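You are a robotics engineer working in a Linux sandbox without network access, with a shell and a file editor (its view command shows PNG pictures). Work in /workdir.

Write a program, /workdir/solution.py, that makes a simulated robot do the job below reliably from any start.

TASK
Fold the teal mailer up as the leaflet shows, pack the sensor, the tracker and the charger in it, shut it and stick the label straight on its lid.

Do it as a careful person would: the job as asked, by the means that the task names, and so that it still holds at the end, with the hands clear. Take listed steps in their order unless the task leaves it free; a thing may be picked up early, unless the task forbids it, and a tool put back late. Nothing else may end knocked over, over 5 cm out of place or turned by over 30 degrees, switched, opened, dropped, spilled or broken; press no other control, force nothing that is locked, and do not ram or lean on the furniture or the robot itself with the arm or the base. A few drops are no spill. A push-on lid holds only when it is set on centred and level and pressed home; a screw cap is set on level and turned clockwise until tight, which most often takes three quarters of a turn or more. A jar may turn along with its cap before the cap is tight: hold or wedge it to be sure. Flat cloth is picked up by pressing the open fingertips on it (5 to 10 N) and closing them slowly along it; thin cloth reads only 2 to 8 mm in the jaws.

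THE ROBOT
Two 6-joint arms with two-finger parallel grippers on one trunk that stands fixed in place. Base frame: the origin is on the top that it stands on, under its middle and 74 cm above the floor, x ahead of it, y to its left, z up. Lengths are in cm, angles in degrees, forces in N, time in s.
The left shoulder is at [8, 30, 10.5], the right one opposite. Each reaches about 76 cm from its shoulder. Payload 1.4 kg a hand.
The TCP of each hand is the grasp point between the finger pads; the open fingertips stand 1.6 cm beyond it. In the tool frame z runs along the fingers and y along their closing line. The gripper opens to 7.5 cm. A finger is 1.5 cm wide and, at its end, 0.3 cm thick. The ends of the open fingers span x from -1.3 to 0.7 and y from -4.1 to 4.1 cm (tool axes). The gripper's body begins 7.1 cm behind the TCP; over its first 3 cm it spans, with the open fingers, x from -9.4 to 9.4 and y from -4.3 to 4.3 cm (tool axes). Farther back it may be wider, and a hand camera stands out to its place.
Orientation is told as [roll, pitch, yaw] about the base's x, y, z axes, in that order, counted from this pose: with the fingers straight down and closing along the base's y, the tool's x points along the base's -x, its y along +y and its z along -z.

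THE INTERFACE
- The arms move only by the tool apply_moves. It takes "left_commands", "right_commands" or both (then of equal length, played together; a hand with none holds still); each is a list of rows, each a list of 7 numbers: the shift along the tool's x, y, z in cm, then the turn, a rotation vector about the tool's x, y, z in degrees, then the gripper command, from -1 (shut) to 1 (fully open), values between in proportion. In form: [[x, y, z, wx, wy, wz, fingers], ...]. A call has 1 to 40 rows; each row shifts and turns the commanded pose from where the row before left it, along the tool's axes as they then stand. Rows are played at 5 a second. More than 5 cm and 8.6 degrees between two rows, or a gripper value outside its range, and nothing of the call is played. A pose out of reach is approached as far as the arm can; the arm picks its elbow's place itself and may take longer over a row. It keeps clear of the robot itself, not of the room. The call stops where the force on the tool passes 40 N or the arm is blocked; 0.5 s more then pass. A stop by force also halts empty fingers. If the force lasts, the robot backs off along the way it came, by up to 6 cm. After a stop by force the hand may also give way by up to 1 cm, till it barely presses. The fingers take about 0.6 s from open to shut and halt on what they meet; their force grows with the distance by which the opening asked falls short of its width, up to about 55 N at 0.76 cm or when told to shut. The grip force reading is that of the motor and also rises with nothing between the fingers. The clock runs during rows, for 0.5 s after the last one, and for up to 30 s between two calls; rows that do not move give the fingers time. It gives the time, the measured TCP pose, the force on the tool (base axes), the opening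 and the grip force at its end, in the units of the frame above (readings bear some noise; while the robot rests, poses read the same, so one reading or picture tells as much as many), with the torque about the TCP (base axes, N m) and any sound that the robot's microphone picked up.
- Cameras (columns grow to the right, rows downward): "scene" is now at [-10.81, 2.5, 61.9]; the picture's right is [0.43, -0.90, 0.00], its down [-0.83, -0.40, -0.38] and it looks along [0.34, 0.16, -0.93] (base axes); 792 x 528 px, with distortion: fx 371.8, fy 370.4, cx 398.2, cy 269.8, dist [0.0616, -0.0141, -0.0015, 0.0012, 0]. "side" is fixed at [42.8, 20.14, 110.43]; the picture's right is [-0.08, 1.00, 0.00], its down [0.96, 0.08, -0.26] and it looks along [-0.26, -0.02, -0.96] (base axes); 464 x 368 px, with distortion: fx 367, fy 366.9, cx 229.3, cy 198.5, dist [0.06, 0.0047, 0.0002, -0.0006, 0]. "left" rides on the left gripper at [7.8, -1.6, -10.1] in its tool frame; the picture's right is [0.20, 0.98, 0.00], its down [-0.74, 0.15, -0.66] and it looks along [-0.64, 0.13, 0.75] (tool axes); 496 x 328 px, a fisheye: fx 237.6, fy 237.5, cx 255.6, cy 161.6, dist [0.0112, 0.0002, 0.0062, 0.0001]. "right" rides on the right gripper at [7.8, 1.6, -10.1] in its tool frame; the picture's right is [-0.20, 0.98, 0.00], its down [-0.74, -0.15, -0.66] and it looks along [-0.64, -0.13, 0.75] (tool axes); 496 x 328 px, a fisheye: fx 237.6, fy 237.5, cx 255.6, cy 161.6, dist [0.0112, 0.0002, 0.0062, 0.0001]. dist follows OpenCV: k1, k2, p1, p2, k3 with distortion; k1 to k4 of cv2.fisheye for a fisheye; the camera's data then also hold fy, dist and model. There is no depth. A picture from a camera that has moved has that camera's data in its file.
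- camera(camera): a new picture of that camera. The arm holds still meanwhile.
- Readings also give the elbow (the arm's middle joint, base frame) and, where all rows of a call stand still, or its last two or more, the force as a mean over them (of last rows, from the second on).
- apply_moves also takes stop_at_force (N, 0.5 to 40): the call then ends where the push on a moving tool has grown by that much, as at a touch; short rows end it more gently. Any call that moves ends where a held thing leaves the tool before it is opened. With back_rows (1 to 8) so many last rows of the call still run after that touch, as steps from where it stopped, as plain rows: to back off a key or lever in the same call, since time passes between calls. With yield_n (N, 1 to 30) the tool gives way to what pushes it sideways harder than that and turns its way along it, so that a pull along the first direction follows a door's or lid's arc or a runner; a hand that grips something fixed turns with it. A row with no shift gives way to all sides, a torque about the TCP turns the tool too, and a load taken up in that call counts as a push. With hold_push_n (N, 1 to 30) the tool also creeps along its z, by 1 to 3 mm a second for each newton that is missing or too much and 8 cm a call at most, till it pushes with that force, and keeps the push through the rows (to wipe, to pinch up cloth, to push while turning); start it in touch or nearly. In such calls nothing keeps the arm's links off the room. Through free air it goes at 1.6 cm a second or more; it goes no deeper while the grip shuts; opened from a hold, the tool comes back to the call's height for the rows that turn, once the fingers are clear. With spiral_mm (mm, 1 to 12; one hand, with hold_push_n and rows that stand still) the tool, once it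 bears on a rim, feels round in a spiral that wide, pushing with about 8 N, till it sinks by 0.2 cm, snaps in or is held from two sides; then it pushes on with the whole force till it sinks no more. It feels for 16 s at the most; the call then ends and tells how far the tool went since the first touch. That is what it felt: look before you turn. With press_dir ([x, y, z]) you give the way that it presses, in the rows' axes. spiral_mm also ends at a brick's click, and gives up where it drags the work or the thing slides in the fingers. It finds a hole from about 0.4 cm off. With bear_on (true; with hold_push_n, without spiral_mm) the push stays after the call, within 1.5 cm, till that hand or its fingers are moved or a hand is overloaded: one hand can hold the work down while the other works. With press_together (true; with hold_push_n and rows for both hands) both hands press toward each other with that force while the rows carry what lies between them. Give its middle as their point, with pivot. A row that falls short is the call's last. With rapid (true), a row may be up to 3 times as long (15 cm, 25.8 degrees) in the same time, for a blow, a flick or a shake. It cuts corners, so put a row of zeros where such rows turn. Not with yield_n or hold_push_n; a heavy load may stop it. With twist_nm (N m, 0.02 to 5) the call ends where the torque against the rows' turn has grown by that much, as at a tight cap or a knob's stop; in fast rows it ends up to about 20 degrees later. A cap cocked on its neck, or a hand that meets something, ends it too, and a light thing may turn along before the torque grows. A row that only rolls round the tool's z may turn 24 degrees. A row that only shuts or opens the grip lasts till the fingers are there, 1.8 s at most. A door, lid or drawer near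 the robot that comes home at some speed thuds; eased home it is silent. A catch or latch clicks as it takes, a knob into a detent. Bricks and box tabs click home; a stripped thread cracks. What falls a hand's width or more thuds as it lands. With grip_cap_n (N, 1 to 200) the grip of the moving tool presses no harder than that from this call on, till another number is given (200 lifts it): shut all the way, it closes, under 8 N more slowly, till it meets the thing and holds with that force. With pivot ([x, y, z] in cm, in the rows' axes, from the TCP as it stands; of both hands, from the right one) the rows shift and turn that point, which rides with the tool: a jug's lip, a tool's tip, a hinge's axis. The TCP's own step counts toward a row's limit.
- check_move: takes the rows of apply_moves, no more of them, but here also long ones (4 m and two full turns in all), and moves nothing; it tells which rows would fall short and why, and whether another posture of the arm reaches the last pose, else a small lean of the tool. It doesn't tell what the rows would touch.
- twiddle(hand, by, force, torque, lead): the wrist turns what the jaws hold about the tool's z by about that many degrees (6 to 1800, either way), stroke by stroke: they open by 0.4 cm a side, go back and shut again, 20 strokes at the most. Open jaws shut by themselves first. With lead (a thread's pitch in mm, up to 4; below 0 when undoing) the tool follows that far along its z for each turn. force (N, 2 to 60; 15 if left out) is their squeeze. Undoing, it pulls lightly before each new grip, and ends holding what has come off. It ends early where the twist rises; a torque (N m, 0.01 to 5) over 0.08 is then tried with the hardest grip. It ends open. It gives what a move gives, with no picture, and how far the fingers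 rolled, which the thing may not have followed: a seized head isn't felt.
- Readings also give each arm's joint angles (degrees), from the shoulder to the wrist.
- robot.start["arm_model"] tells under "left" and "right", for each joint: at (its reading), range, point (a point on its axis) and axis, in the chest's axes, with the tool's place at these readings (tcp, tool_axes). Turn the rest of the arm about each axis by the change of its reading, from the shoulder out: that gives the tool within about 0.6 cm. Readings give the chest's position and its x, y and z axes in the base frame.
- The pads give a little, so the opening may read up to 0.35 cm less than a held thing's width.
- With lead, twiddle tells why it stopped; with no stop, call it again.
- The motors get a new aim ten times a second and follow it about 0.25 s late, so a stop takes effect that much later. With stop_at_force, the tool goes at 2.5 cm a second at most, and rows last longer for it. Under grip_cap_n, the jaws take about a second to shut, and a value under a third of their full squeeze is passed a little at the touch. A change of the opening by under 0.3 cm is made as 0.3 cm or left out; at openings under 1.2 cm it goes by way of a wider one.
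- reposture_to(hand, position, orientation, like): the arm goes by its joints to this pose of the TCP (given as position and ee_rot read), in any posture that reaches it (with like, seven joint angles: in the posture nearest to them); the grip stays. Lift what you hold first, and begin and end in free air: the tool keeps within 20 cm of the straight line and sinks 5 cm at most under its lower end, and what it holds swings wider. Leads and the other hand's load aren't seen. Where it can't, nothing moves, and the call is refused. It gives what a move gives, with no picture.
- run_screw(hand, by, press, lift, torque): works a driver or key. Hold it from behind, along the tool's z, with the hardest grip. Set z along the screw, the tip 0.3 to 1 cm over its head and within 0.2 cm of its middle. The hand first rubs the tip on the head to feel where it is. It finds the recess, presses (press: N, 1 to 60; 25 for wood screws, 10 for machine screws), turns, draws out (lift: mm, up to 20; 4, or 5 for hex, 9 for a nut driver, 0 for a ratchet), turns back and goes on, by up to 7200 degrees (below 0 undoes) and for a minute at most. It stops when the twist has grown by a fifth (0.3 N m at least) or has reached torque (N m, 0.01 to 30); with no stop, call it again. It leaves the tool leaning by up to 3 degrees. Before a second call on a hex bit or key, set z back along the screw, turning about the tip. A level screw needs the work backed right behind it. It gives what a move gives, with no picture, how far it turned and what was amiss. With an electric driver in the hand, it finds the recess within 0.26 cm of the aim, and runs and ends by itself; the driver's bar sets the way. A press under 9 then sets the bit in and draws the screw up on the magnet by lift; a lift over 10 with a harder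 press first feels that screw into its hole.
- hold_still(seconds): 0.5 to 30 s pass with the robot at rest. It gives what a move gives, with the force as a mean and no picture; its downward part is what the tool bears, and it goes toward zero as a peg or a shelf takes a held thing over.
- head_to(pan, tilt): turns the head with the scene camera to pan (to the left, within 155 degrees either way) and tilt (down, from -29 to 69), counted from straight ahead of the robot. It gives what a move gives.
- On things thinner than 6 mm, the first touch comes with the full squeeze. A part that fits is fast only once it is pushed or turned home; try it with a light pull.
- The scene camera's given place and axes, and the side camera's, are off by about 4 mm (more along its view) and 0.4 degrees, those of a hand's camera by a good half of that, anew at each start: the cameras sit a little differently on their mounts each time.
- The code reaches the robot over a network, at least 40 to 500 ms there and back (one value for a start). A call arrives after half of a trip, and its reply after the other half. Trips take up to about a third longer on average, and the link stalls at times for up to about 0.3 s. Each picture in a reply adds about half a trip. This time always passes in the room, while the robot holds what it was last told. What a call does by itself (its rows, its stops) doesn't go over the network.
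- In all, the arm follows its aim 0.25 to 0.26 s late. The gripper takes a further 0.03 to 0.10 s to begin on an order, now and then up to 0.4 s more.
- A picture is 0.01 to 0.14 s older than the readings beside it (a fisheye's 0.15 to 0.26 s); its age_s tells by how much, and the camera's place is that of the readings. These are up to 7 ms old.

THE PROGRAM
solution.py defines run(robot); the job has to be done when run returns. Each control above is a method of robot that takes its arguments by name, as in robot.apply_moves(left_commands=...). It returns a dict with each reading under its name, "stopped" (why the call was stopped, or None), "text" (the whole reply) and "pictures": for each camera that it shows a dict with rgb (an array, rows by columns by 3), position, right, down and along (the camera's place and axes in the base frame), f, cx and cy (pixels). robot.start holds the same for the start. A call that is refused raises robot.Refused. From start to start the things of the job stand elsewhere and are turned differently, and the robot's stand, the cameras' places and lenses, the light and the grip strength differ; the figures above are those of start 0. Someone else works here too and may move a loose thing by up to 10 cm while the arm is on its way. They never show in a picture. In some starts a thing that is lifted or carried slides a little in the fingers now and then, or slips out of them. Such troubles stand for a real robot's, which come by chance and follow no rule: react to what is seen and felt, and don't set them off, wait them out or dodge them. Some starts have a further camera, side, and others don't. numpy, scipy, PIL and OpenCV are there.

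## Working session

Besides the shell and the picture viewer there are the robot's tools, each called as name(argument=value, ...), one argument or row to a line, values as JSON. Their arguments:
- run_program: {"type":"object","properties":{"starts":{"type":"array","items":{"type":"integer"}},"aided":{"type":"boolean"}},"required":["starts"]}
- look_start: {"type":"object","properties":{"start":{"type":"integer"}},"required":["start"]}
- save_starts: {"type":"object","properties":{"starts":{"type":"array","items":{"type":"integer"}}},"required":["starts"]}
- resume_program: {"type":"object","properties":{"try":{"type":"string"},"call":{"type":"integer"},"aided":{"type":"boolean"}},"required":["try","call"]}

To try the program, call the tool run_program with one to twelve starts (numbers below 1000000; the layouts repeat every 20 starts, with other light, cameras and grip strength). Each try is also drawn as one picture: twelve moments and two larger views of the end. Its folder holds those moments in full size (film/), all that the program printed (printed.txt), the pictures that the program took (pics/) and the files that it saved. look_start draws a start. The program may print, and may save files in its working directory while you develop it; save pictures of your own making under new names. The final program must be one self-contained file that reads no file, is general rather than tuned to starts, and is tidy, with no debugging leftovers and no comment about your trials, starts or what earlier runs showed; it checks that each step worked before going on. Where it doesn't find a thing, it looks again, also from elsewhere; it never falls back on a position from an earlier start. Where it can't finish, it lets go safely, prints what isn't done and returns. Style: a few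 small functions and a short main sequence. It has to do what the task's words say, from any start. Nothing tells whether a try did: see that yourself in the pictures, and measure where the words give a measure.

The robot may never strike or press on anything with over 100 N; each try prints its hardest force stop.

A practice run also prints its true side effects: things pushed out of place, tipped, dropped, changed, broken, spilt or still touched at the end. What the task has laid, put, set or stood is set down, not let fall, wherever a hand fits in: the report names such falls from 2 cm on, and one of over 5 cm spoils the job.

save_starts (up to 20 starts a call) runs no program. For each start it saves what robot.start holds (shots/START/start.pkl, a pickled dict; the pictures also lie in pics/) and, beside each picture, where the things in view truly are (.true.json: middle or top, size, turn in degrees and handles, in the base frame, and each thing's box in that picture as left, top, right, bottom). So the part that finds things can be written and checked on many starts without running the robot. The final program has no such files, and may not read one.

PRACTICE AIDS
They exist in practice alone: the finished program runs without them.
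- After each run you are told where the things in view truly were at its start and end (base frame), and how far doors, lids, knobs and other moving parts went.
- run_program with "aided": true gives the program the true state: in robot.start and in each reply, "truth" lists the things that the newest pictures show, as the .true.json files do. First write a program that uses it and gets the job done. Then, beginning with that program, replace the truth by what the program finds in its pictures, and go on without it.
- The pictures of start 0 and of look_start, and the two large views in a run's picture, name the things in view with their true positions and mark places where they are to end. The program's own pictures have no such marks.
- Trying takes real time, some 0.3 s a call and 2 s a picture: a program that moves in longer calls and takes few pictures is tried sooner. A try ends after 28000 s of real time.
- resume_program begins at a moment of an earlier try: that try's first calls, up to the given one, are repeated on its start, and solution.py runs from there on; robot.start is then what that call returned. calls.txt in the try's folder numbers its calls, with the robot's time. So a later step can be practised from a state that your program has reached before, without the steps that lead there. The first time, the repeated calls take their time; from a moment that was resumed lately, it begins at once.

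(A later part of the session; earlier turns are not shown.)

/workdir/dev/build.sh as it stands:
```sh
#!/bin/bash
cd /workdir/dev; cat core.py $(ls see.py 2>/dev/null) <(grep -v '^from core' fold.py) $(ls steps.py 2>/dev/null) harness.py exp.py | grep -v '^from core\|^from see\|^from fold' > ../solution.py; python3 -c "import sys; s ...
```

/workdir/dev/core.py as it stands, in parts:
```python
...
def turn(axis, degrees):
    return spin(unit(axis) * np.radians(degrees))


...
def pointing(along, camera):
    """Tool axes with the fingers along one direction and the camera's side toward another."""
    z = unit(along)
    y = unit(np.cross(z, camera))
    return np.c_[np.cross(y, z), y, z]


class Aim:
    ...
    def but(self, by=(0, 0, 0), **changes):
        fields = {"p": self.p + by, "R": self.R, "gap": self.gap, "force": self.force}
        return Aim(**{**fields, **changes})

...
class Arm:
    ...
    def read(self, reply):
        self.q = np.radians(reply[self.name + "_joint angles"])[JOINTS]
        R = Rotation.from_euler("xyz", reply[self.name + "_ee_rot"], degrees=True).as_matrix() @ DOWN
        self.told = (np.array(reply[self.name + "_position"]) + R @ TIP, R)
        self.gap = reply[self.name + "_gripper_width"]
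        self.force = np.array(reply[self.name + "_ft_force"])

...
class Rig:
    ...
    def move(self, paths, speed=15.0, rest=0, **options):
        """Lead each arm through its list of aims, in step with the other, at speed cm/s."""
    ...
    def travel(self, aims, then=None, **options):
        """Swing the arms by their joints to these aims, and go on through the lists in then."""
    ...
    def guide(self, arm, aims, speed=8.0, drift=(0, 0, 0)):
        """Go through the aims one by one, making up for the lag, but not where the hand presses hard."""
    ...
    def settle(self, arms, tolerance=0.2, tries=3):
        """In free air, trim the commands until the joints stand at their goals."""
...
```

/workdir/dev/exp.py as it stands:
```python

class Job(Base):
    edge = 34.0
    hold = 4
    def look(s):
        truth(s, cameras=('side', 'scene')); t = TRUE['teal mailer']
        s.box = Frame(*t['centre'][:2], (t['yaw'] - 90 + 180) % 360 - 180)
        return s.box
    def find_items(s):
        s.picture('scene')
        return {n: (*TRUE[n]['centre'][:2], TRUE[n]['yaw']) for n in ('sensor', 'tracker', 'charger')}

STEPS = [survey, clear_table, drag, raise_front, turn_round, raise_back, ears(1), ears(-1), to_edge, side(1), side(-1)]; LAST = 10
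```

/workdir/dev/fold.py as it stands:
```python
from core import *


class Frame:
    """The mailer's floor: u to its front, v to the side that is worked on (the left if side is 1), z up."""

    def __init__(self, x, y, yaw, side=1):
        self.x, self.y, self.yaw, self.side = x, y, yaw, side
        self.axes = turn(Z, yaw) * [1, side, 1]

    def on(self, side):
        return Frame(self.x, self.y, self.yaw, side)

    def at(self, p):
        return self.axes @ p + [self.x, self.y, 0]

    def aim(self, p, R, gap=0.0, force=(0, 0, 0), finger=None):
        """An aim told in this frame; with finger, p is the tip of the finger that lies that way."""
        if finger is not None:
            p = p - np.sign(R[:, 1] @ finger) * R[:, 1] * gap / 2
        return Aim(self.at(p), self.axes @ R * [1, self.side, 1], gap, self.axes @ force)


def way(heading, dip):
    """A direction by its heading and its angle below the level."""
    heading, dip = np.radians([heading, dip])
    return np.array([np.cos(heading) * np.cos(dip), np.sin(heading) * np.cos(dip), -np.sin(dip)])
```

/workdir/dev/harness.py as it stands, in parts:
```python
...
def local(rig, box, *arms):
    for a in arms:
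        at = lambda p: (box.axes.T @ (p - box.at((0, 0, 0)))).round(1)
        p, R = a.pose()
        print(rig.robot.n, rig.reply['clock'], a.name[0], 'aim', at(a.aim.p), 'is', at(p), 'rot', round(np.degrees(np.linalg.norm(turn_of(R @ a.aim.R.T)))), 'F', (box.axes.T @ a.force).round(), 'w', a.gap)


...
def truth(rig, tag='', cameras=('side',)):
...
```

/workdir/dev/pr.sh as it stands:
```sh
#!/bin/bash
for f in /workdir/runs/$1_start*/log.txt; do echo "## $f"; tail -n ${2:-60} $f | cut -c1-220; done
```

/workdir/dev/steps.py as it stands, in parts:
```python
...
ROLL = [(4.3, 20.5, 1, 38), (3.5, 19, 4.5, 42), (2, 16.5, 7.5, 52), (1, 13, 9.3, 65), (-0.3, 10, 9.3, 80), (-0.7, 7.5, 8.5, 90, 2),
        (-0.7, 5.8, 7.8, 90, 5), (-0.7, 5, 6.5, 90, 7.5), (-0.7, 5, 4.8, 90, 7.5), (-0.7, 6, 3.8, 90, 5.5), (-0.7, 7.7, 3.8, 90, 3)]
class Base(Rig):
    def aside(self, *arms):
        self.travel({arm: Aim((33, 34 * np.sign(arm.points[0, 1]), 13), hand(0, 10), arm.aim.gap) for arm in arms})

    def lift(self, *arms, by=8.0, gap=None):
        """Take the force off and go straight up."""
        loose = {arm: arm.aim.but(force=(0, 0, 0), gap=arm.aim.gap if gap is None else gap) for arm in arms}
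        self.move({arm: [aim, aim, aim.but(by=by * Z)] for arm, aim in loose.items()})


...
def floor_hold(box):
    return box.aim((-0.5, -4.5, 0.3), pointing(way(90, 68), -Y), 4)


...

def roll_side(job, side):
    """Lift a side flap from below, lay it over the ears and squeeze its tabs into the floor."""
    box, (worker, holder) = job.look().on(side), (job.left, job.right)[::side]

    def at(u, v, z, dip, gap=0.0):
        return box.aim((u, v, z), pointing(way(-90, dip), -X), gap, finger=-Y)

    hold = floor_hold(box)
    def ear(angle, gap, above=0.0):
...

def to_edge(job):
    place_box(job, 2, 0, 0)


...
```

View /workdir/runs/027_start11/film.png

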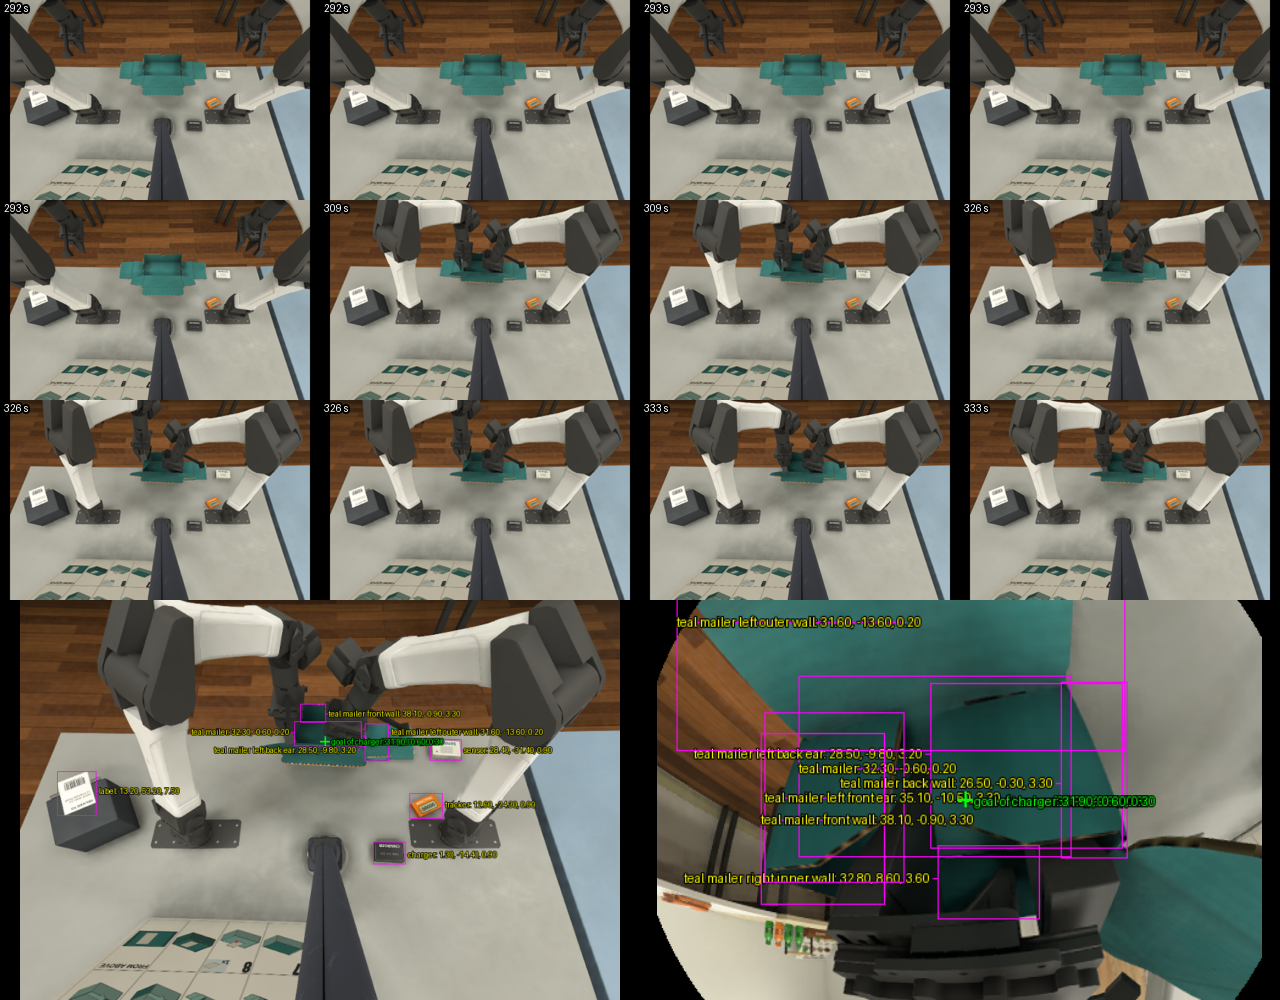

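```bash
cd /workdir; tail -8 runs/027_start11/calls.txt | cut -c1-600; cat runs/027_start11/printed.txt | tail; ls runs/027_start11/film; cat dev/mock.py
```

```text
217 328.5 s camera
218 329.5 s apply_moves
219 329.6 s camera
220 330.7 s apply_moves
221 330.8 s camera
222 331.8 s apply_moves
223 331.9 s camera
224 332.9 s apply_moves
00_292s.png
01_292s.png
02_293s.png
03_293s.png
04_293s.png
05_309s.png
06_309s.png
07_326s.png
08_326s.png
09_326s.png
10_333s.png
11_333s.png
"""My own rough offline stand-in for the robot and the blank (design aid only)."""
import pickle, sys, copy, numpy as np, mujoco, cv2
from scipy.spatial import ConvexHull
from scipy.spatial.transform import Rotation as Rot
sys.path.insert(0,'/workdir/dev')
import core
from core import Arm, spin, turn, turn_of, DOWN, TIP, X, Y, Z
ST=pickle.load(open('/workdir/shots/11/start.pkl','rb')); ST.pop('pictures')
f=lambda v:' '.join(f'{x:.6g}' for x in np.ravel(v))
def rect(u0,u1,v0,v1): return [(u0,v0),(u1,v0),(u1,v1),(u0,v1)]
# name: parent, pivot(u,v), axis, polygon, crease length
PAN={'floor':(None,None,None,rect(-5.65,5.65,-9.82,9.82),0),
 'front':('floor',(5.65,0),(0,-1,0),rect(5.65,11.93,-9.48,9.48),19),
 'back':('floor',(-5.65,0),(0,1,0),rect(-11.95,-5.65,-9.48,9.48),19),
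 'lid':('back',(-11.95,0),(0,1,0),rect(-23,-11.95,-8.65,8.65),17.3),
 'tuck':('lid',(-23,0),(0,1,0),[(-23,-8.3),(-23,8.3),(-26.6,8.3),(-28.1,7.6),(-28.65,6.3),(-28.65,-6.3),(-28.1,-7.6),(-26.6,-8.3)],16.6)}
for s,n in((1,'+'),(-1,'-')):
    ax=(s,0,0); m=lambda P,su=1:[(su*u,s*v) for u,v in P]
    ear=[(6.0,9.66),(11.75,9.66),(11.7,12.2),(10.25,14.6),(6.0,14.6)]
    PAN['fear'+n]=('front',(0,9.48*s),ax,m(ear),5.75); PAN['bear'+n]=('back',(0,9.48*s),ax,m(ear,-1),5.75)
    PAN['outer'+n]=('floor',(0,9.82*s),ax,m(rect(-5.65,5.65,9.82,16.12)),11.3)
    PAN['top'+n]=('outer'+n,(0,16.12*s),ax,m(rect(-5.33,5.33,16.12,16.8)),10.6)
    PAN['inner'+n]=('top'+n,(0,16.8*s),ax,m([(-5.3,16.8),(5.3,16.8),(5.05,22.92),(-5.05,22.92)]),10.6)
    PAN['wing'+n]=('lid',(0,8.65*s),ax,m([(-12.1,8.65),(-12.4,9.6),(-13.1,11.0),(-14.6,12.6),(-16.9,14.1),(-20.4,14.1),(-22.2,8.65)]),10.1)
LONG={'front':'front wall','back':'back wall','lid':'lid','tuck':'tuck'}
class Mock:
    class Refused(Exception): pass
    def __init__(s,x=25.8,y=9.1,yaw=2,angles=None,zero=None,mu=0.5,mut=0.5,k=0.2,items=(),edge=34,seed=0):
        s.k=k; s.rng=np.random.default_rng(seed); s.arms={n:Arm(ST,n) for n in('left','right')}; s.faces={}; assets=[]; s.zero=zero or {n:np.zeros(6) for n in s.arms}
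        def mesh(name,P,rgb,extra=''):
            P=np.asarray(P,float)/100; assets.append(f'<mesh name="{name}" vertex="{f(P)}"/>'); s.faces[name]=(P,rgb)
            return f'<geom name="{name}" type="mesh" mesh="{name}" {extra}/>'
        box=lambda lo,hi:np.array([[a,b,c] for a in(lo[0],hi[0]) for b in(lo[1],hi[1]) for c in(lo[2],hi[2])],float)
        def tube(a,b,r,n=8):
            a,b=np.array(a,float),np.array(b,float); d=core.unit(b-a); e=core.unit(np.cross(d,[.3,.5,.8])); g=np.cross(d,e)
            return np.array([p+r*(np.cos(t)*e+np.sin(t)*g) for p in(a,b) for t in np.arange(n)*2*np.pi/n])
        xml='';act='';eq=''
        for i,(n,a) in enumerate(s.arms.items()):
            P=a.points; T=a.tool; tcp=a.tip-T@TIP; W=lambda Q:np.asarray(Q,float)@T.T+tcp
            c=f'contype="{2<<i}" conaffinity="{1|(4>>i)}" friction="0.6" mass="0.25"'; D=(70,70,75)
            ax=a.axes[1]
            G=[mesh(n+'_sh',tube(P[0]*[1,1,0]+[1,0,5],P[0]*[1,1,0]+[1,0,14],4.5),D,c),
               mesh(n+'_up',tube(P[1],P[2],3.6),(225,225,225),c),
               mesh(n+'_fore',tube(P[2]+[2,0,3],P[3]+[-2,0,1],3.6),(225,225,225),c)+mesh(n+'_elb',tube(P[2]-4.5*ax,P[2]+4.5*ax,4.5),D,c),
               mesh(n+'_w1',np.r_[tube(P[3]-3.3*ax,P[3]+3.3*ax,3.1)],D,c)+mesh(n+'_w2',tube(P[4]+T@[0,0,-.0]+T@[0,0,0],P[4]+T@[-4.5,0,0],3.1),D,c),
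               mesh(n+'_w3',W(tube([-4.4,0,-19],[-4.4,0,-13],3.0)),D,c),
               mesh(n+'_rail',W(box((-9.4,-4.3,-7.6),(0.8,4.3,-5.6))),D,c)+mesh(n+'_mot',W(tube([-4.4,0,-13],[-4.4,0,-7.6],3.3)),D,c)
               +mesh(n+'_cam',W(box((6.5,-1.3,-12.5),(9.4,1.3,-9.7))+[0,-1.6 if i==0 else 1.6,0]),(40,40,40),c.replace('0.25','0.02'))+mesh(n+'_stalk',W(tube([-1,0,-10],[7,-1.6 if i==0 else 1.6,-11],.6)),(40,40,40),c.replace('0.25','0.01'))]
            for sg in(1,-1):
                F=[(x,sg*y,z) for xs,t,z in(((.5,-.8),.3,1.6),((.7,-1.5),.55,.5),((.9,-9),2.3,-5.5)) for x in xs for y in(0,t)]
                G[5]+=f'<body gravcomp="1"><joint name="{n}f{sg}" type="slide" axis="{f(T[:,1]*sg)}" range="0 .0375" damping="30" armature=".3"/>'+mesh(f'{n}_finger{sg}',W(F),(55,55,55),c.replace('0.6','0.9').replace('0.25','0.03')+' condim="4"')+'</body>'
            eq+=f'<joint joint1="{n}f1" joint2="{n}f-1" solref="0.004 1"/>'
            for j in range(6):
                xml+=f'<body name="{n}{j}" gravcomp="1"><joint name="{n}j{j}" pos="{f(P[j]/100)}" axis="{f(a.axes[j])}" damping="{core.STIFFNESS[j]*.09}" armature=".02" frictionloss="{core.STIFFNESS[j]*core.FRICTION[j]}" solimpfriction="0.999 0.9999 .001" solreffriction="0.004 1"/>'+G[j]
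                act+=f'<position name="{n}j{j}" joint="{n}j{j}" kp="{core.STIFFNESS[j]}"/>'
            xml+='</body>'*6
            act+=f'<position name="{n}f" joint="{n}f1" kp="28000" forcerange="-110 110"/>'
        def panel(n):
            par,piv,ax,poly,ln=PAN[n]
            j='<freejoint name="box"/>' if par is None else f'<joint name="{n}" pos="{f(np.array([*piv,0])/100)}" axis="{f(ax)}" stiffness="{k*ln/19}" damping="{.004*ln/19}" armature="2e-5" frictionloss="{.003*ln/19}"/>'
            g=mesh(n,[(u,v,z) for u,v in poly for z in(-.15,.15)],(60,160,150) if n[:4] not in('fear','bear') else (70,170,110),f'density="150" contype="1" conaffinity="1" friction="{mu}"')
            return f'<body name="{n}">{j}{g}'+''.join(panel(c) for c in PAN if PAN[c][0]==n)+'</body>'
        xml+=panel('floor')
        for i,(px,py,pa) in enumerate(items):
            xml+=f'<body name="item{i}" pos="{px/100} {py/100} .009" euler="0 0 {np.radians(pa)}"><freejoint/>'+mesh(f'item{i}',box((-3.4,-2.2,-.9),(3.4,2.2,.9)),(230,130,40),'mass=".04" friction=".5"')+'</body>'
        s.faces['table']=(box((-20,-45,-3),(edge,70,0))/100,(190,190,185))
        xml+=f'<geom name="table" type="box" size="{(edge+20)/200} .575 .015" pos="{(edge-20)/200} .125 -.015" friction="{mut}"/>'+mesh('pole',box((-3,-3,1.5),(3,3,40)),(60,60,90),'contype="1" conaffinity="1"')
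        s.m=mujoco.MjModel.from_xml_string(f'<mujoco><compiler angle="radian"/><option timestep="0.002" integrator="implicitfast" cone="elliptic" impratio="10"><flag multiccd="enable"/></option><default><geom solref="0.004 1" solimp="0.99 0.999 0.0005"/></default><asset>{"".join(assets)}</asset><worldbody>{xml}</worldbody><actuator>{act}</actuator><equality>{eq}</equality></mujoco>')
        s.d=d=mujoco.MjData(s.m); m=s.m
        s.H=[n for n in PAN if n!='floor']; s.hq=np.array([m.joint(n).qposadr[0] for n in s.H]); s.dwell=np.zeros(len(s.H))
        d.joint('box').qpos=[x/100,y/100,.0015,np.cos(np.radians(yaw/2)),0,0,np.sin(np.radians(yaw/2))]
        for n,a in (angles or {}).items():
            for h in s.H:
                if h==n or h[:-1]==n: d.joint(h).qpos=m.qpos_spring[m.joint(h).qposadr[0]]=np.radians(a)
        s.jq={n:np.array([m.joint(f'{n}j{j}').qposadr[0] for j in range(6)]) for n in s.arms}
        s.ja={n:np.array([m.actuator(f'{n}j{j}').id for j in range(6)]) for n in s.arms}
        s.cmd={}; s.qc={}; s.grip={}
        for n,a in s.arms.items():
            d.qpos[s.jq[n]]=d.ctrl[s.ja[n]]=s.zero[n]; s.qc[n]=a.home.copy(); s.cmd[n]=a.forward(a.home)[:2]; s.grip[n]=1
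            d.joint(n+'f1').qpos=d.joint(n+'f-1').qpos=d.actuator(n+'f').ctrl=.0375
        s.load={n:np.zeros(6) for n in s.arms}; s.latched={}; s.log={}; s.frames=[]; s.every=None; s.short=0; s.calls=0; s.lo=np.zeros(len(s.H)); s.hi=s.lo.copy(); s.stops=0
        s.step(.2,{}); s.start={**s.reply(None),'arm_model':ST['arm_model'],'head pan, tilt':[0,69]}
    def angles(s): return dict(zip(s.H,np.degrees(s.d.qpos[s.hq])))
    def pose(s):
        q=s.d.joint('box').qpos; R=Rot.from_quat(q[[4,5,6,3]]); return q[:3]*100,R.as_matrix()
    def step(s,T,goals):
        d,m=s.d,s.m; n=int(round(T/.02)); st={a:d.ctrl[s.ja[a]].copy() for a in goals}
        for i in range(n):
            for a,q in goals.items(): d.ctrl[s.ja[a]]=st[a]+(q-s.arms[a].home+s.zero[a]-st[a])*(i+1)/n
            for a in s.arms:
                c=d.actuator(a+'f'); want=(s.grip[a]+1)/2*.0375-(.004 if s.grip[a]<-.99 else 0); now=d.joint(a+'f1').qpos[0]
                c.ctrl=np.clip(np.clip(want,c.ctrl[0]-.00125,c.ctrl[0]+.00125),now-.004,now+.004)
            mujoco.mj_step(m,d,10)
            for a in s.arms: s.load[a]+=.25*(d.qfrc_constraint[s.jq[a]]-s.load[a])
            th=d.qpos[s.hq]; r=m.qpos_spring[s.hq]; s.lo=np.minimum(s.lo,th); s.hi=np.maximum(s.hi,th)
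            for frac,tau in((.51,.1),(.4,5.)):
                back=np.maximum(np.radians(24),frac*np.abs(th)); r=r+np.sign(th-r)*np.maximum(np.abs(th-r)-back,0)*.02/tau
            m.qpos_spring[s.hq]=r
            F=np.zeros(6)
            for ci in range(d.ncon):
                c=d.contact[ci]; a,b=sorted((m.geom(c.geom1).name,m.geom(c.geom2).name),key=lambda n:'_' not in n)
                if '_' in a or 'pole' in (a,b):
                    mujoco.mj_contactForce(m,d,ci,F); k=(a.replace('finger-1','finger').replace('finger1','finger').replace('left_','L.').replace('right_','R.'),b.replace('left_','L.').replace('right_','R.'))
                    if F[0]>.05: s.log[k]=max(s.log.get(k,0),F[0])
            if s.every and d.time>=s.every*len(s.frames): s.frames.append(s.snap())
    def force(s,n):
        a=s.arms[n]; q=s.d.qpos[s.jq[n]]; J=a.forward(q+a.home)[2]*np.array([[.01]]*3+[[1/15]]*3)
        return np.linalg.lstsq(J.T,s.load[n],rcond=1e-3)[0][:3]
    def reply(s,stop):
        r={'stopped':stop,'clock':round(s.d.time,1),'text':''}
        for n,a in s.arms.items():
            q=s.d.qpos[s.jq[n]]+a.home-s.zero[n]; p,R,_=a.forward(q)
            r[n+'_position']=p-R@TIP; r[n+'_ee_rot']=Rot.from_matrix(R@DOWN).as_euler('xyz',degrees=True); r[n+'_joint angles']=np.degrees(np.insert(q,2,0))
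            r[n+'_gripper_width']=round(float(s.d.joint(n+'f1').qpos[0]*200),2); r[n+'_ft_force']=s.force(n).round(1)
        return r
    def apply_moves(s,left_commands=None,right_commands=None,stop_at_force=None,**kw):
        rows={n:r for n,r in(('left',left_commands),('right',right_commands)) if r}; stop=None; s.calls+=1; f0={n:s.force(n) for n in rows}
        for r in rows.values():
            r=np.array(r); assert len(r)<=40 and np.linalg.norm(r[:,:3],axis=1).max()<=5 and np.linalg.norm(r[:,3:6],axis=1).max()<=8.6
        for i in range(len(next(iter(rows.values())))):
            goals={}
            for n,r in rows.items():
                a=s.arms[n]; p,R=s.cmd[n]; R2=R@spin(np.radians(r[i][3:6])); s.cmd[n]=(p-R@TIP+R@r[i][:3]+R2@TIP,R2); s.grip[n]=r[i][6]
                s.qc[n],e=a.inverse(*s.cmd[n],s.qc[n]); goals[n]=s.qc[n]
            s.step(.2,goals)
            if any(np.linalg.norm(s.force(n))>40 or (stop_at_force and np.linalg.norm(s.force(n)-f0[n])>stop_at_force) for n in rows):
                stop='force'; s.stops+=1; print('      STOP',i,[s.force(n).round() for n in rows])
                for n,a in s.arms.items():
                    s.qc[n]=s.d.qpos[s.jq[n]]+a.home-s.zero[n]; s.cmd[n]=a.forward(s.qc[n])[:2]
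                s.step(.04,s.qc); break
        s.step(.6,{}); return s.reply(stop)
    def hold_still(s,seconds): s.step(seconds,{}); return s.reply(None)
    def head_to(s,**k): return s.reply(None)
    def camera(s,camera): s.step(.3,{}); return {'pictures':{camera:None}}
    def snap(s): return s.d.time,s.d.xpos.copy(),s.d.xmat.copy()
    def report(s,tag=''):
        p,R=s.pose(); e=Rot.from_matrix(R).as_euler('xyz',degrees=True)
        print(f'{s.d.time:5.1f} {tag} box {p[0]:.1f} {p[1]:.1f} {p[2]:.1f} rpy {e[0]:.0f} {e[1]:.0f} {e[2]:.0f} |',*[f'{n} {a:.0f}' for n,a in s.angles().items() if abs(a)>2],'|',*[f'{a}/{b}:{v:.0f}' for (a,b),v in s.log.items()]); s.log={}
    def draw(s,snap,az,el,centre=(27,10,6),scale=8,size=(420,340)):
        t,xpos,xmat=snap; m=s.m; img=np.full((size[1],size[0],3),255,np.uint8); zb=np.full(size[::-1],-1e9,np.float32)
        e=np.array([np.cos(np.radians(el))*np.cos(np.radians(az)),np.cos(np.radians(el))*np.sin(np.radians(az)),np.sin(np.radians(el))]); r=core.unit(np.cross(Z,e)); dn=np.cross(r,e)
        if not hasattr(s,'tri'):
            s.tri={}
            for n,(P,rgb) in s.faces.items():
                h=ConvexHull(P); eqs=np.unique(h.equations.round(5),axis=0); s.tri[n]=[(np.nonzero(np.abs(P@q[:3]+q[3])<2e-5)[0],q[:3]) for q in eqs]
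        for n,(P,rgb) in s.faces.items():
            if n.endswith(('_up','_fore','_elb')) and el>60: continue
            b=m.geom(n).bodyid[0]; Rm=xmat[b].reshape(3,3); Q=(P@Rm.T+xpos[b])*100-centre
            uv=np.c_[Q@r,Q@dn]*scale+np.array(size)/2; dep=Q@e
            for idx,nr in s.tri[n]:
                nr=Rm@nr
                if nr@e<=1e-3 or len(idx)<3: continue
                poly=cv2.convexHull(uv[idx].round().astype(np.int32)); x,y,w,h=cv2.boundingRect(poly); x0,y0,x1,y1=max(x,0),max(y,0),min(x+w,size[0]),min(y+h,size[1])
                if x1<=x0 or y1<=y0: continue
                mk=np.zeros((y1-y0,x1-x0),np.uint8); cv2.fillConvexPoly(mk,poly-[x0,y0],1)
                if n in PAN: cv2.polylines(mk,[poly-[x0,y0]],True,2)
                yy,xx=np.mgrid[y0:y1,x0:x1]; z=np.clip(dep[idx[0]]-((xx-uv[idx[0],0])*(nr@r)+(yy-uv[idx[0],1])*(nr@dn))/scale/(nr@e),dep[idx].min(),dep[idx].max())
                ok=(mk>0)&(z>zb[y0:y1,x0:x1]); zb[y0:y1,x0:x1][ok]=z[ok]; col=np.clip(np.array(rgb[::-1])*(.75+.45*nr@core.unit([.3,.5,.8])),0,255)
                img[y0:y1,x0:x1][ok]=col; img[y0:y1,x0:x1][ok&(mk==2)]=col*.5
        cv2.putText(img,f'{t:.1f}s az{az}',(4,14),0,.45,(0,0,200),1); return img
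    def film(s,path,snaps,views=((0,25),(90,10)),cols=4,**k):
        ims=[s.draw(x,*v,**k) for x in snaps for v in views]
        while len(ims)%cols: ims.append(ims[0]*0)
        cv2.imwrite(path,np.vstack([np.hstack(ims[i:i+cols]) for i in range(0,len(ims),cols)]))
```

```bash
cd /workdir/dev; python3 - <<'E'
s=open('steps.py').read()
a=s.index('def roll_side'); b=s.index('def to_edge')
s=s[:a]+'''def right_back(job, box, worker, holder):
    """Set the back wall upright by the ear that hangs on it."""
    def ear(angle, gap, above=0.0):
        tip = turn(Y, angle - 90)
        return box.aim((-5.65, 9.48, above) + tip @ (2.8, 0, 4.0), turn(Y, angle - 85) @ pointing(-Z, -X), gap)

    hold = floor_hold(box)
    job.travel({holder: hold.but(by=10 * Z), worker: ear(78, 3.5, 8)}, then={holder: [hold.but(by=2 * Z)], worker: [ear(78, 3.5, 4)]})
    job.move({holder: [hold, hold.but(force=-22 * Z)]}, speed=8)
    drift = job.guide(worker, [ear(78, 3.5, 3.5), ear(78, 3.5)])
    job.move({worker: ear(78, 0).but(by=drift)}, rest=3)
    job.move({worker: [ear(86, 0).but(by=drift), ear(93, 0).but(by=drift, force=box.axes @ (0, 0, -3))]}, speed=2, rest=15)
    job.move({worker: worker.aim.but(gap=3)}, rest=3)
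    job.lift(worker, by=5); truth(job)


def roll_side(job, side):
    """Lift a side flap from below, lay it over the ears and squeeze its tabs into the floor."""
    box, (worker, holder) = job.look().on(side), (job.left, job.right)[::side]

    def at(u, v, z, dip, gap=0.0):
        return box.aim((u, v, z), pointing(way(-90, dip), -X), gap, finger=-Y)

    hold = floor_hold(box)
    if side > 0:
        right_back(job, box, worker, holder)
        job.move({worker: [at(2, 20, 10, 70), at(4.8, 27, 6, 50), at(4.8, 26, 1, 42)], holder: hold.but(force=-14 * Z)})
    else:
        job.travel({holder: hold.but(by=10 * Z), worker: at(4.8, 27, 6, 50)}, then={holder: [hold.but(by=2 * Z)], worker: [at(4.8, 26, 1, 42)]})
        job.move({holder: [hold, hold.but(force=-14 * Z)]}, speed=8)
    job.settle([worker])
    job.move({worker: [at(4.8, 25.5, -2.2, 38), at(4.8, 21, -2.2, 38)]}, speed=8); local(job, box, worker, holder); truth(job)
    drift = job.guide(worker, [at(*knot) for knot in ROLL[:5]], 6); local(job, box, worker); truth(job)
    for knot in ROLL[5:9] + [(-1, 5.6, 3.3, 90, 6), (-1, 7, 2.2, 90, 3.6)]:
        drift = job.guide(worker, [at(*knot)], 6, drift)
    local(job, box, worker, holder); truth(job)
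    job.move({holder: hold.but(force=-3 * Z)})
    for gap in (2.6, 1.8, 1.2, 0.6, 0):
        job.move({worker: at(-1, 9.48 - gap / 2, 2, 90, gap).but(by=drift * (1, 0, 1))}, rest=2); local(job, box, worker, holder); truth(job)
    job.move({worker: worker.aim.but(force=-12 * Z)}, rest=3); local(job, box, worker); truth(job)
    job.move({worker: worker.aim.but(force=0 * Z)})
    job.move({worker: [at(-0.7, 8, 2, 90, 3), at(-0.7, 8, 2, 90, 3), at(-0.7, 8, 9, 90, 3)]})
    job.lift(holder)
    job.aside(worker, holder)
    truth(job, cameras=('side', 'scene'))


'''+s[b:]
open('steps.py','w').write(s)
E
sed -i 's/LAST = 10/LAST = 11/' exp.py; ./build.sh
```

```text
(no output)
```

resume_program(
  try="024_start11",
  call=184,
  aided=true,
)

```text
start 11: the program ran to its end; ended at 394 s after 94 calls; force stops 0; side effects: none; picture: runs/028_start11/film.png
truly, at the start (base frame, cm): teal mailer middle [25.8, 9.1, 0.2], turned 92.0 degrees; sensor middle [24.7, -21.1, 0.9], turned 88.0 degrees; teal mailer inside top [25.4, 9.1, 0.3], turned 92.0 degrees; tracker middle [13.4, -19.8, 0.9], turned 118.0 degrees; charger middle [1.3, -14.4, 0.9], turned 87.0 degrees; label middle [13.2, 53.2, 7.5], turned 119.0 degrees; teal mailer right front ear middle [34.1, 21.3, 0.2], turned to -0.0 degrees (shut 90.0, open 0.0); teal mailer right inner wall middle [25.3, 29.0, 0.2], turned to 0.0 degrees (shut 90.0, open 0.0); teal mailer right wall top middle [25.4, 25.6, 0.2], turned to 0.0 degrees (shut 90.0, open 0.0); teal mailer right outer wall middle [25.5, 22.1, 0.2], turned to -0.0 degrees (shut 90.0, open 0.0); teal mailer front wall middle [34.6, 9.3, 0.2], turned to -0.0 degrees (shut 90.0, open 0.0); teal mailer left inner wall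 middle [26.4, -10.8, 0.2], turned to 0.0 degrees (shut 90.0, open 0.0); teal mailer right back ear middle [16.8, 20.8, 0.2], turned to 0.0 degrees (shut 90.0, open 0.0); teal mailer left wall top middle [26.3, -7.4, 0.2], turned to 0.0 degrees (shut 90.0, open 0.0); teal mailer left front ear middle [34.8, -2.6, 0.2], turned to -0.0 degrees (shut 90.0, open 0.0); teal mailer left outer wall middle [26.2, -3.9, 0.2], turned to -0.0 degrees (shut 90.0, open 0.0)
truly, at the end (base frame, cm): teal mailer middle [32.4, -0.2, 0.2], turned 87.0 degrees; sensor middle [28.4, -31.4, 0.9], turned 85.0 degrees; teal mailer inside top [32.0, -0.2, 0.3], turned 87.0 degrees; tracker middle [12.6, -24.3, 0.9], turned 115.0 degrees; charger middle [1.3, -14.4, 0.9], turned 87.0 degrees; label middle [13.2, 53.2, 7.5], turned 119.0 degrees; teal mailer right wall top middle [33.2, 13.5, 5.3], turned to 54.6 degrees (shut 90.0, open 0.0); teal mailer right inner wall middle [33.0, 10.4, 6.3], turned to 63.8 degrees (shut 90.0, open 0.0); teal mailer right lid wing middle [22.9, 11.4, 10.2], turned to 0.1 degrees (shut 90.0, open 0.0); teal mailer right outer wall middle [33.1, 11.6, 2.6], turned to 50.2 degrees (shut 90.0, open 0.0); teal mailer left wall top middle [31.9, -9.7, 6.6], turned to 69.4 degrees (shut 90.0, open 0.0); teal mailer left lid wing middle [21.6, -10.6, 10.2], turned to 0.8 degrees (shut 90.0, open 0.0); teal mailer right back ear middle [29.6, 9.5, 3.3], turned to 89.0 degrees (shut 90.0, open 0.0); teal mailer left outer wall middle [31.8, -10.0, 3.3], turned to 89.9 degrees (shut 90.0, open 0.0); teal mailer right front ear middle [36.3, 9.3, 3.3], turned to 83.3 degrees (shut 90.0, open 0.0); teal mailer left inner wall middle [31.9, -9.3, 3.6], turned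 to 109.3 degrees (shut 90.0, open 0.0)
truly, parts that move: teal mailer right front ear turns from 90 (shut) to 0 (open) degrees: -0 at the start, -0 to 90.2 on the way, 83.3 at the end; teal mailer right inner wall turns from 90 (shut) to 0 (open) degrees: 0 at the start, 0 to 111.1 on the way, 63.8 at the end; teal mailer right wall top turns from 90 (shut) to 0 (open) degrees: 0 at the start, 0 to 98.9 on the way, 54.6 at the end; teal mailer right outer wall turns from 90 (shut) to 0 (open) degrees: -0 at the start, -0 to 90.4 on the way, 50.2 at the end; teal mailer front wall turns from 90 (shut) to 0 (open) degrees: -0 at the start, -0 to 92.3 on the way, 86 at the end; teal mailer left inner wall turns from 90 (shut) to 0 (open) degrees: 0 at the start, -0.1 to 110.1 on the way, 109.3 at the end; teal mailer right back ear turns from 90 (shut) to 0 (open) degrees: 0 at the start, 0 to 90.7 on the way, 89 at the end; teal mailer left wall top turns from 90 (shut) to 0 (open) degrees: 0 at the start, -0.1 to 98.7 on the way, 69.4 at the end
```

```bash
cd /workdir/dev; ./pr.sh 028 90
```

```text
## /workdir/runs/028_start11/log.txt
resumed /workdir/runs/024_start11/ck_9.mark
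  T 186  box [31.9, -0.4, 0.2] -1 tilt 0 -fe 85 -be 93
     ? IK left 0.6 [33. 27. 76. 81. 86. 32.]
  T 195  box [32.3, -0.6, 0.2] -3 tilt 0 -be 93 -fe 85 +be 88 back 88 front 92 +fe 81
200 317.4 l aim [ 4.8 21.  -2.2] is [ 3.7 21.1 -2.9] rot 2 F [ 5.  4. -3.] w 0.0
200 317.4 r aim [-0.5 -4.5  0.3] is [-0.9 -5.5  0.2] rot 2 F [ 0. -1. 18.] w 4.0
  T 201  box [32.3, -0.6, 0.2] -3 tilt 0 -be 93 -fe 85 back 88 front 92
206 324.3 l aim [ 0.3 10.3 10. ] is [-0.6  9.9  9.3] rot 2 F [-5.  4. -2.] w 0.0
  T 207  box [32.3, -0.6, 0.2] -3 tilt 0 +inner 4 -be 93 +top 5 -fe 85 back 88 +outer 87 +be 89 +fe 89
213 330.7 l aim [-0.1  8.8  2.4] is [-0.8  8.4  1.9] rot 1 F [ 4. -6.  2.] w 3.64
213 330.7 r aim [-0.5 -4.5  0.3] is [-1.  -5.5  0.1] rot 2 F [ 1. -2. 19.] w 4.01
  T 214  box [32.3, -0.6, 0.2] -3 tilt 0 +be 91 +inner 54 +outer 90 +top 99 -be 93 +fe 90 -fe 85 back 88 front 86
     ! 216 333.1 stopped: stopped in row 3 (left hand): the held thing left the tool; the commanded pose is now the measured one
217 334.1 l aim [-0.2  9.5  2.5] is [-0.8  8.9  1.9] rot 2 F [-0. -0. -2.] w 2.5
217 334.1 r aim [-0.5 -4.5  0.3] is [-0.7 -5.1  0.3] rot 1 F [-5. -5.  4.] w 4.03
  T 218  box [32.3, -0.4, 0.2] -3 tilt 0 +be 89 +inner 64 +outer 89 +top 98 -be 93 +fe 89 -fe 85 back 88 front 86
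     ! 219 335.6 stopped: stopped in row 2 (left hand): the held thing left the tool; the commanded pose is now the measured one
220 336.4 l aim [-0.2  9.5  2.5] is [-0.8  9.2  2.1] rot 2 F [-1.  1. -1.] w 1.69
220 336.4 r aim [-0.5 -4.5  0.3] is [-0.8 -5.2  0.3] rot 2 F [-5. -5.  4.] w 4.03
  T 221  box [32.3, -0.4, 0.2] -3 tilt 0 +be 91 +inner 95 +outer 90 +top 75 -be 93 +fe 90 -fe 85 back 88 front 86
     ! 222 337.9 stopped: stopped in row 3 (left hand): the held thing left the tool; the commanded pose is now the measured one
223 338.8 l aim [-0.2  9.5  2.5] is [-0.9  9.3  2.1] rot 2 F [-0.  0. -1.] w 1.24
223 338.8 r aim [-0.5 -4.5  0.3] is [-0.7 -5.1  0.3] rot 1 F [-1. -3.  3.] w 4.03
  T 224  box [32.3, -0.4, 0.2] -3 tilt 0 +be 90 +inner 109 +outer 90 +top 69 -be 93 +fe 90 -fe 85 back 88 front 86
225 340.2 l aim [-0.2  9.5  2.5] is [-0.9  9.4  2.1] rot 2 F [ 1. -0.  1.] w 0.88
225 340.2 r aim [-0.5 -4.5  0.3] is [-0.8 -5.1  0.3] rot 1 F [-2. -3.  6.] w 4.03
  T 226  box [32.3, -0.4, 0.2] -3 tilt 0 +be 90 +inner 111 +outer 90 +top 69 -be 93 +fe 90 -fe 85 back 88 front 86
227 341.6 l aim [-0.2  9.5  2.5] is [-0.9  9.4  2.1] rot 2 F [ 2. -1. -1.] w 0.88
227 341.6 r aim [-0.5 -4.5  0.3] is [-0.8 -5.1  0.3] rot 1 F [-2. -4.  5.] w 4.03
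  T 228  box [32.3, -0.4, 0.2] -3 tilt 0 +be 90 +inner 111 +outer 90 +top 69 -be 93 +fe 90 -fe 85 back 88 front 86
229 343.1 l aim [-0.2  9.5  2.5] is [-0.8  9.5  2.1] rot 2 F [ 1.  1. 11.] w 0.86
  T 230  box [32.3, -0.4, 0.2] -3 tilt 0 +be 90 +inner 111 +outer 90 +top 69 -be 93 +fe 90 -fe 85 back 88 front 86
  T 236  box [32.3, -0.3, 0.2] -3 tilt 0 +top 54 +inner 63 +outer 52 -fe 85 +be 89
== 10 <lambda> call 237 t 352.9 cpu 1
  T 239  box [32.3, -0.3, 0.2] -3 tilt 0 +top 54 +inner 63 +outer 52 -fe 85 +be 89
243 361.6 r aim [ 4.8 21.  -2.2] is [ 4.5 21.3 -2.4] rot 1 F [ 4.  6. -1.] w 0.0
243 361.6 l aim [-0.5 -4.5  0.3] is [-1.4 -3.8  0.5] rot 3 F [-0. -0. 21.] w 3.94
  T 244  box [32.3, -0.2, 0.2] -3 tilt 0 +be 89 back 87 +fe 83 +outer 51 +inner 64 front 86 +top 55
249 368.4 r aim [-0.5 10.1  9.3] is [-0.5  9.9  9.4] rot 2 F [-4.  4. -3.] w 0.0
  T 250  box [32.4, -0.2, 0.2] -3 tilt 0 -inner 4 -top 5 +be 89 back 87 +fe 83 +outer 51 +inner 64 -outer 87 -be 92 front 86
256 374.9 r aim [-1.1  8.7  1.7] is [-0.7  8.3  1.9] rot 1 F [ 4. -6.  3.] w 3.58
256 374.9 l aim [-0.5 -4.5  0.3] is [-1.4 -3.8  0.6] rot 3 F [-1. -1. 21.] w 3.94
  T 257  box [32.4, -0.2, 0.2] -3 tilt 0 -inner 50 -outer 90 -be 92 -top 99 -fe 90 +be 89 back 87 +fe 83 +outer 50 +inner 64
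259 377.0 r aim [-1.3  9.5  1.8] is [-0.8  8.8  1.7] rot 1 F [ 5. -6.  1.] w 2.61
259 377.0 l aim [-0.5 -4.5  0.3] is [-1.4 -3.7  0.6] rot 3 F [-2. -2. 10.] w 3.96
  T 260  box [32.4, -0.2, 0.2] -3 tilt 0 -inner 61 -outer 90 -be 90 -top 98 -fe 90 +be 89 back 87 +fe 83 +outer 50 +inner 64
     ! 261 378.5 stopped: stopped in row 3 (right hand): the held thing left the tool; the commanded pose is now the measured one
262 379.3 r aim [-1.3  9.5  1.8] is [-0.9  9.2  1.9] rot 1 F [ 5. -4.  1.] w 1.73
262 379.3 l aim [-0.5 -4.5  0.3] is [-1.2 -3.8  0.6] rot 2 F [3. 3. 8.] w 3.96
  T 263  box [32.4, -0.2, 0.2] -3 tilt 0 -inner 94 -outer 89 -be 89 -top 77 -fe 89 +be 89 back 87 +fe 83 +outer 50 +inner 64
264 380.9 r aim [-1.3  9.5  1.8] is [-1.1  9.5  1.9] rot 0 F [ 4. -3.  1.] w 1.22
264 380.9 l aim [-0.5 -4.5  0.3] is [-1.1 -3.8  0.6] rot 1 F [1. 3. 7.] w 3.96
  T 265  box [32.4, -0.2, 0.2] -3 tilt 0 -inner 110 -outer 90 -be 90 -top 69 -fe 90 +be 89 back 86 +fe 83 +outer 50 +inner 64
266 382.4 r aim [-1.3  9.5  1.8] is [-1.1  9.5  1.9] rot 0 F [ 6. -3.  2.] w 0.86
266 382.4 l aim [-0.5 -4.5  0.3] is [-1.1 -3.8  0.7] rot 1 F [1. 2. 6.] w 3.96
  T 267  box [32.4, -0.2, 0.2] -3 tilt 0 -inner 110 -outer 90 -be 90 -top 70 -fe 90 +be 89 back 86 +fe 83 +outer 50 +inner 64
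268 383.8 r aim [-1.3  9.5  1.8] is [-1.1  9.5  1.9] rot 0 F [ 6. -4.  2.] w 0.86
268 383.8 l aim [-0.5 -4.5  0.3] is [-1.2 -3.8  0.6] rot 1 F [0. 3. 8.] w 3.96
  T 269  box [32.4, -0.2, 0.2] -3 tilt 0 -inner 110 -outer 90 -be 90 -top 70 -fe 90 +be 89 back 86 +fe 83 +outer 50 +inner 64
270 385.4 r aim [-1.3  9.5  1.8] is [-1.   9.5  1.8] rot 1 F [ 4. -3. 12.] w 0.86
  T 271  box [32.4, -0.2, 0.2] -3 tilt 0 -inner 110 -outer 90 -be 90 -top 70 -fe 90 +be 89 back 86 +fe 83 +outer 50 +inner 64
  T 277  box [32.4, -0.2, 0.2] -3 tilt 0 +top 55 +inner 64 +outer 50 -top 69 +be 89 -outer 90 +fe 83 -fe 90
== 11 <lambda> call 278 t 394.4 cpu 0
```

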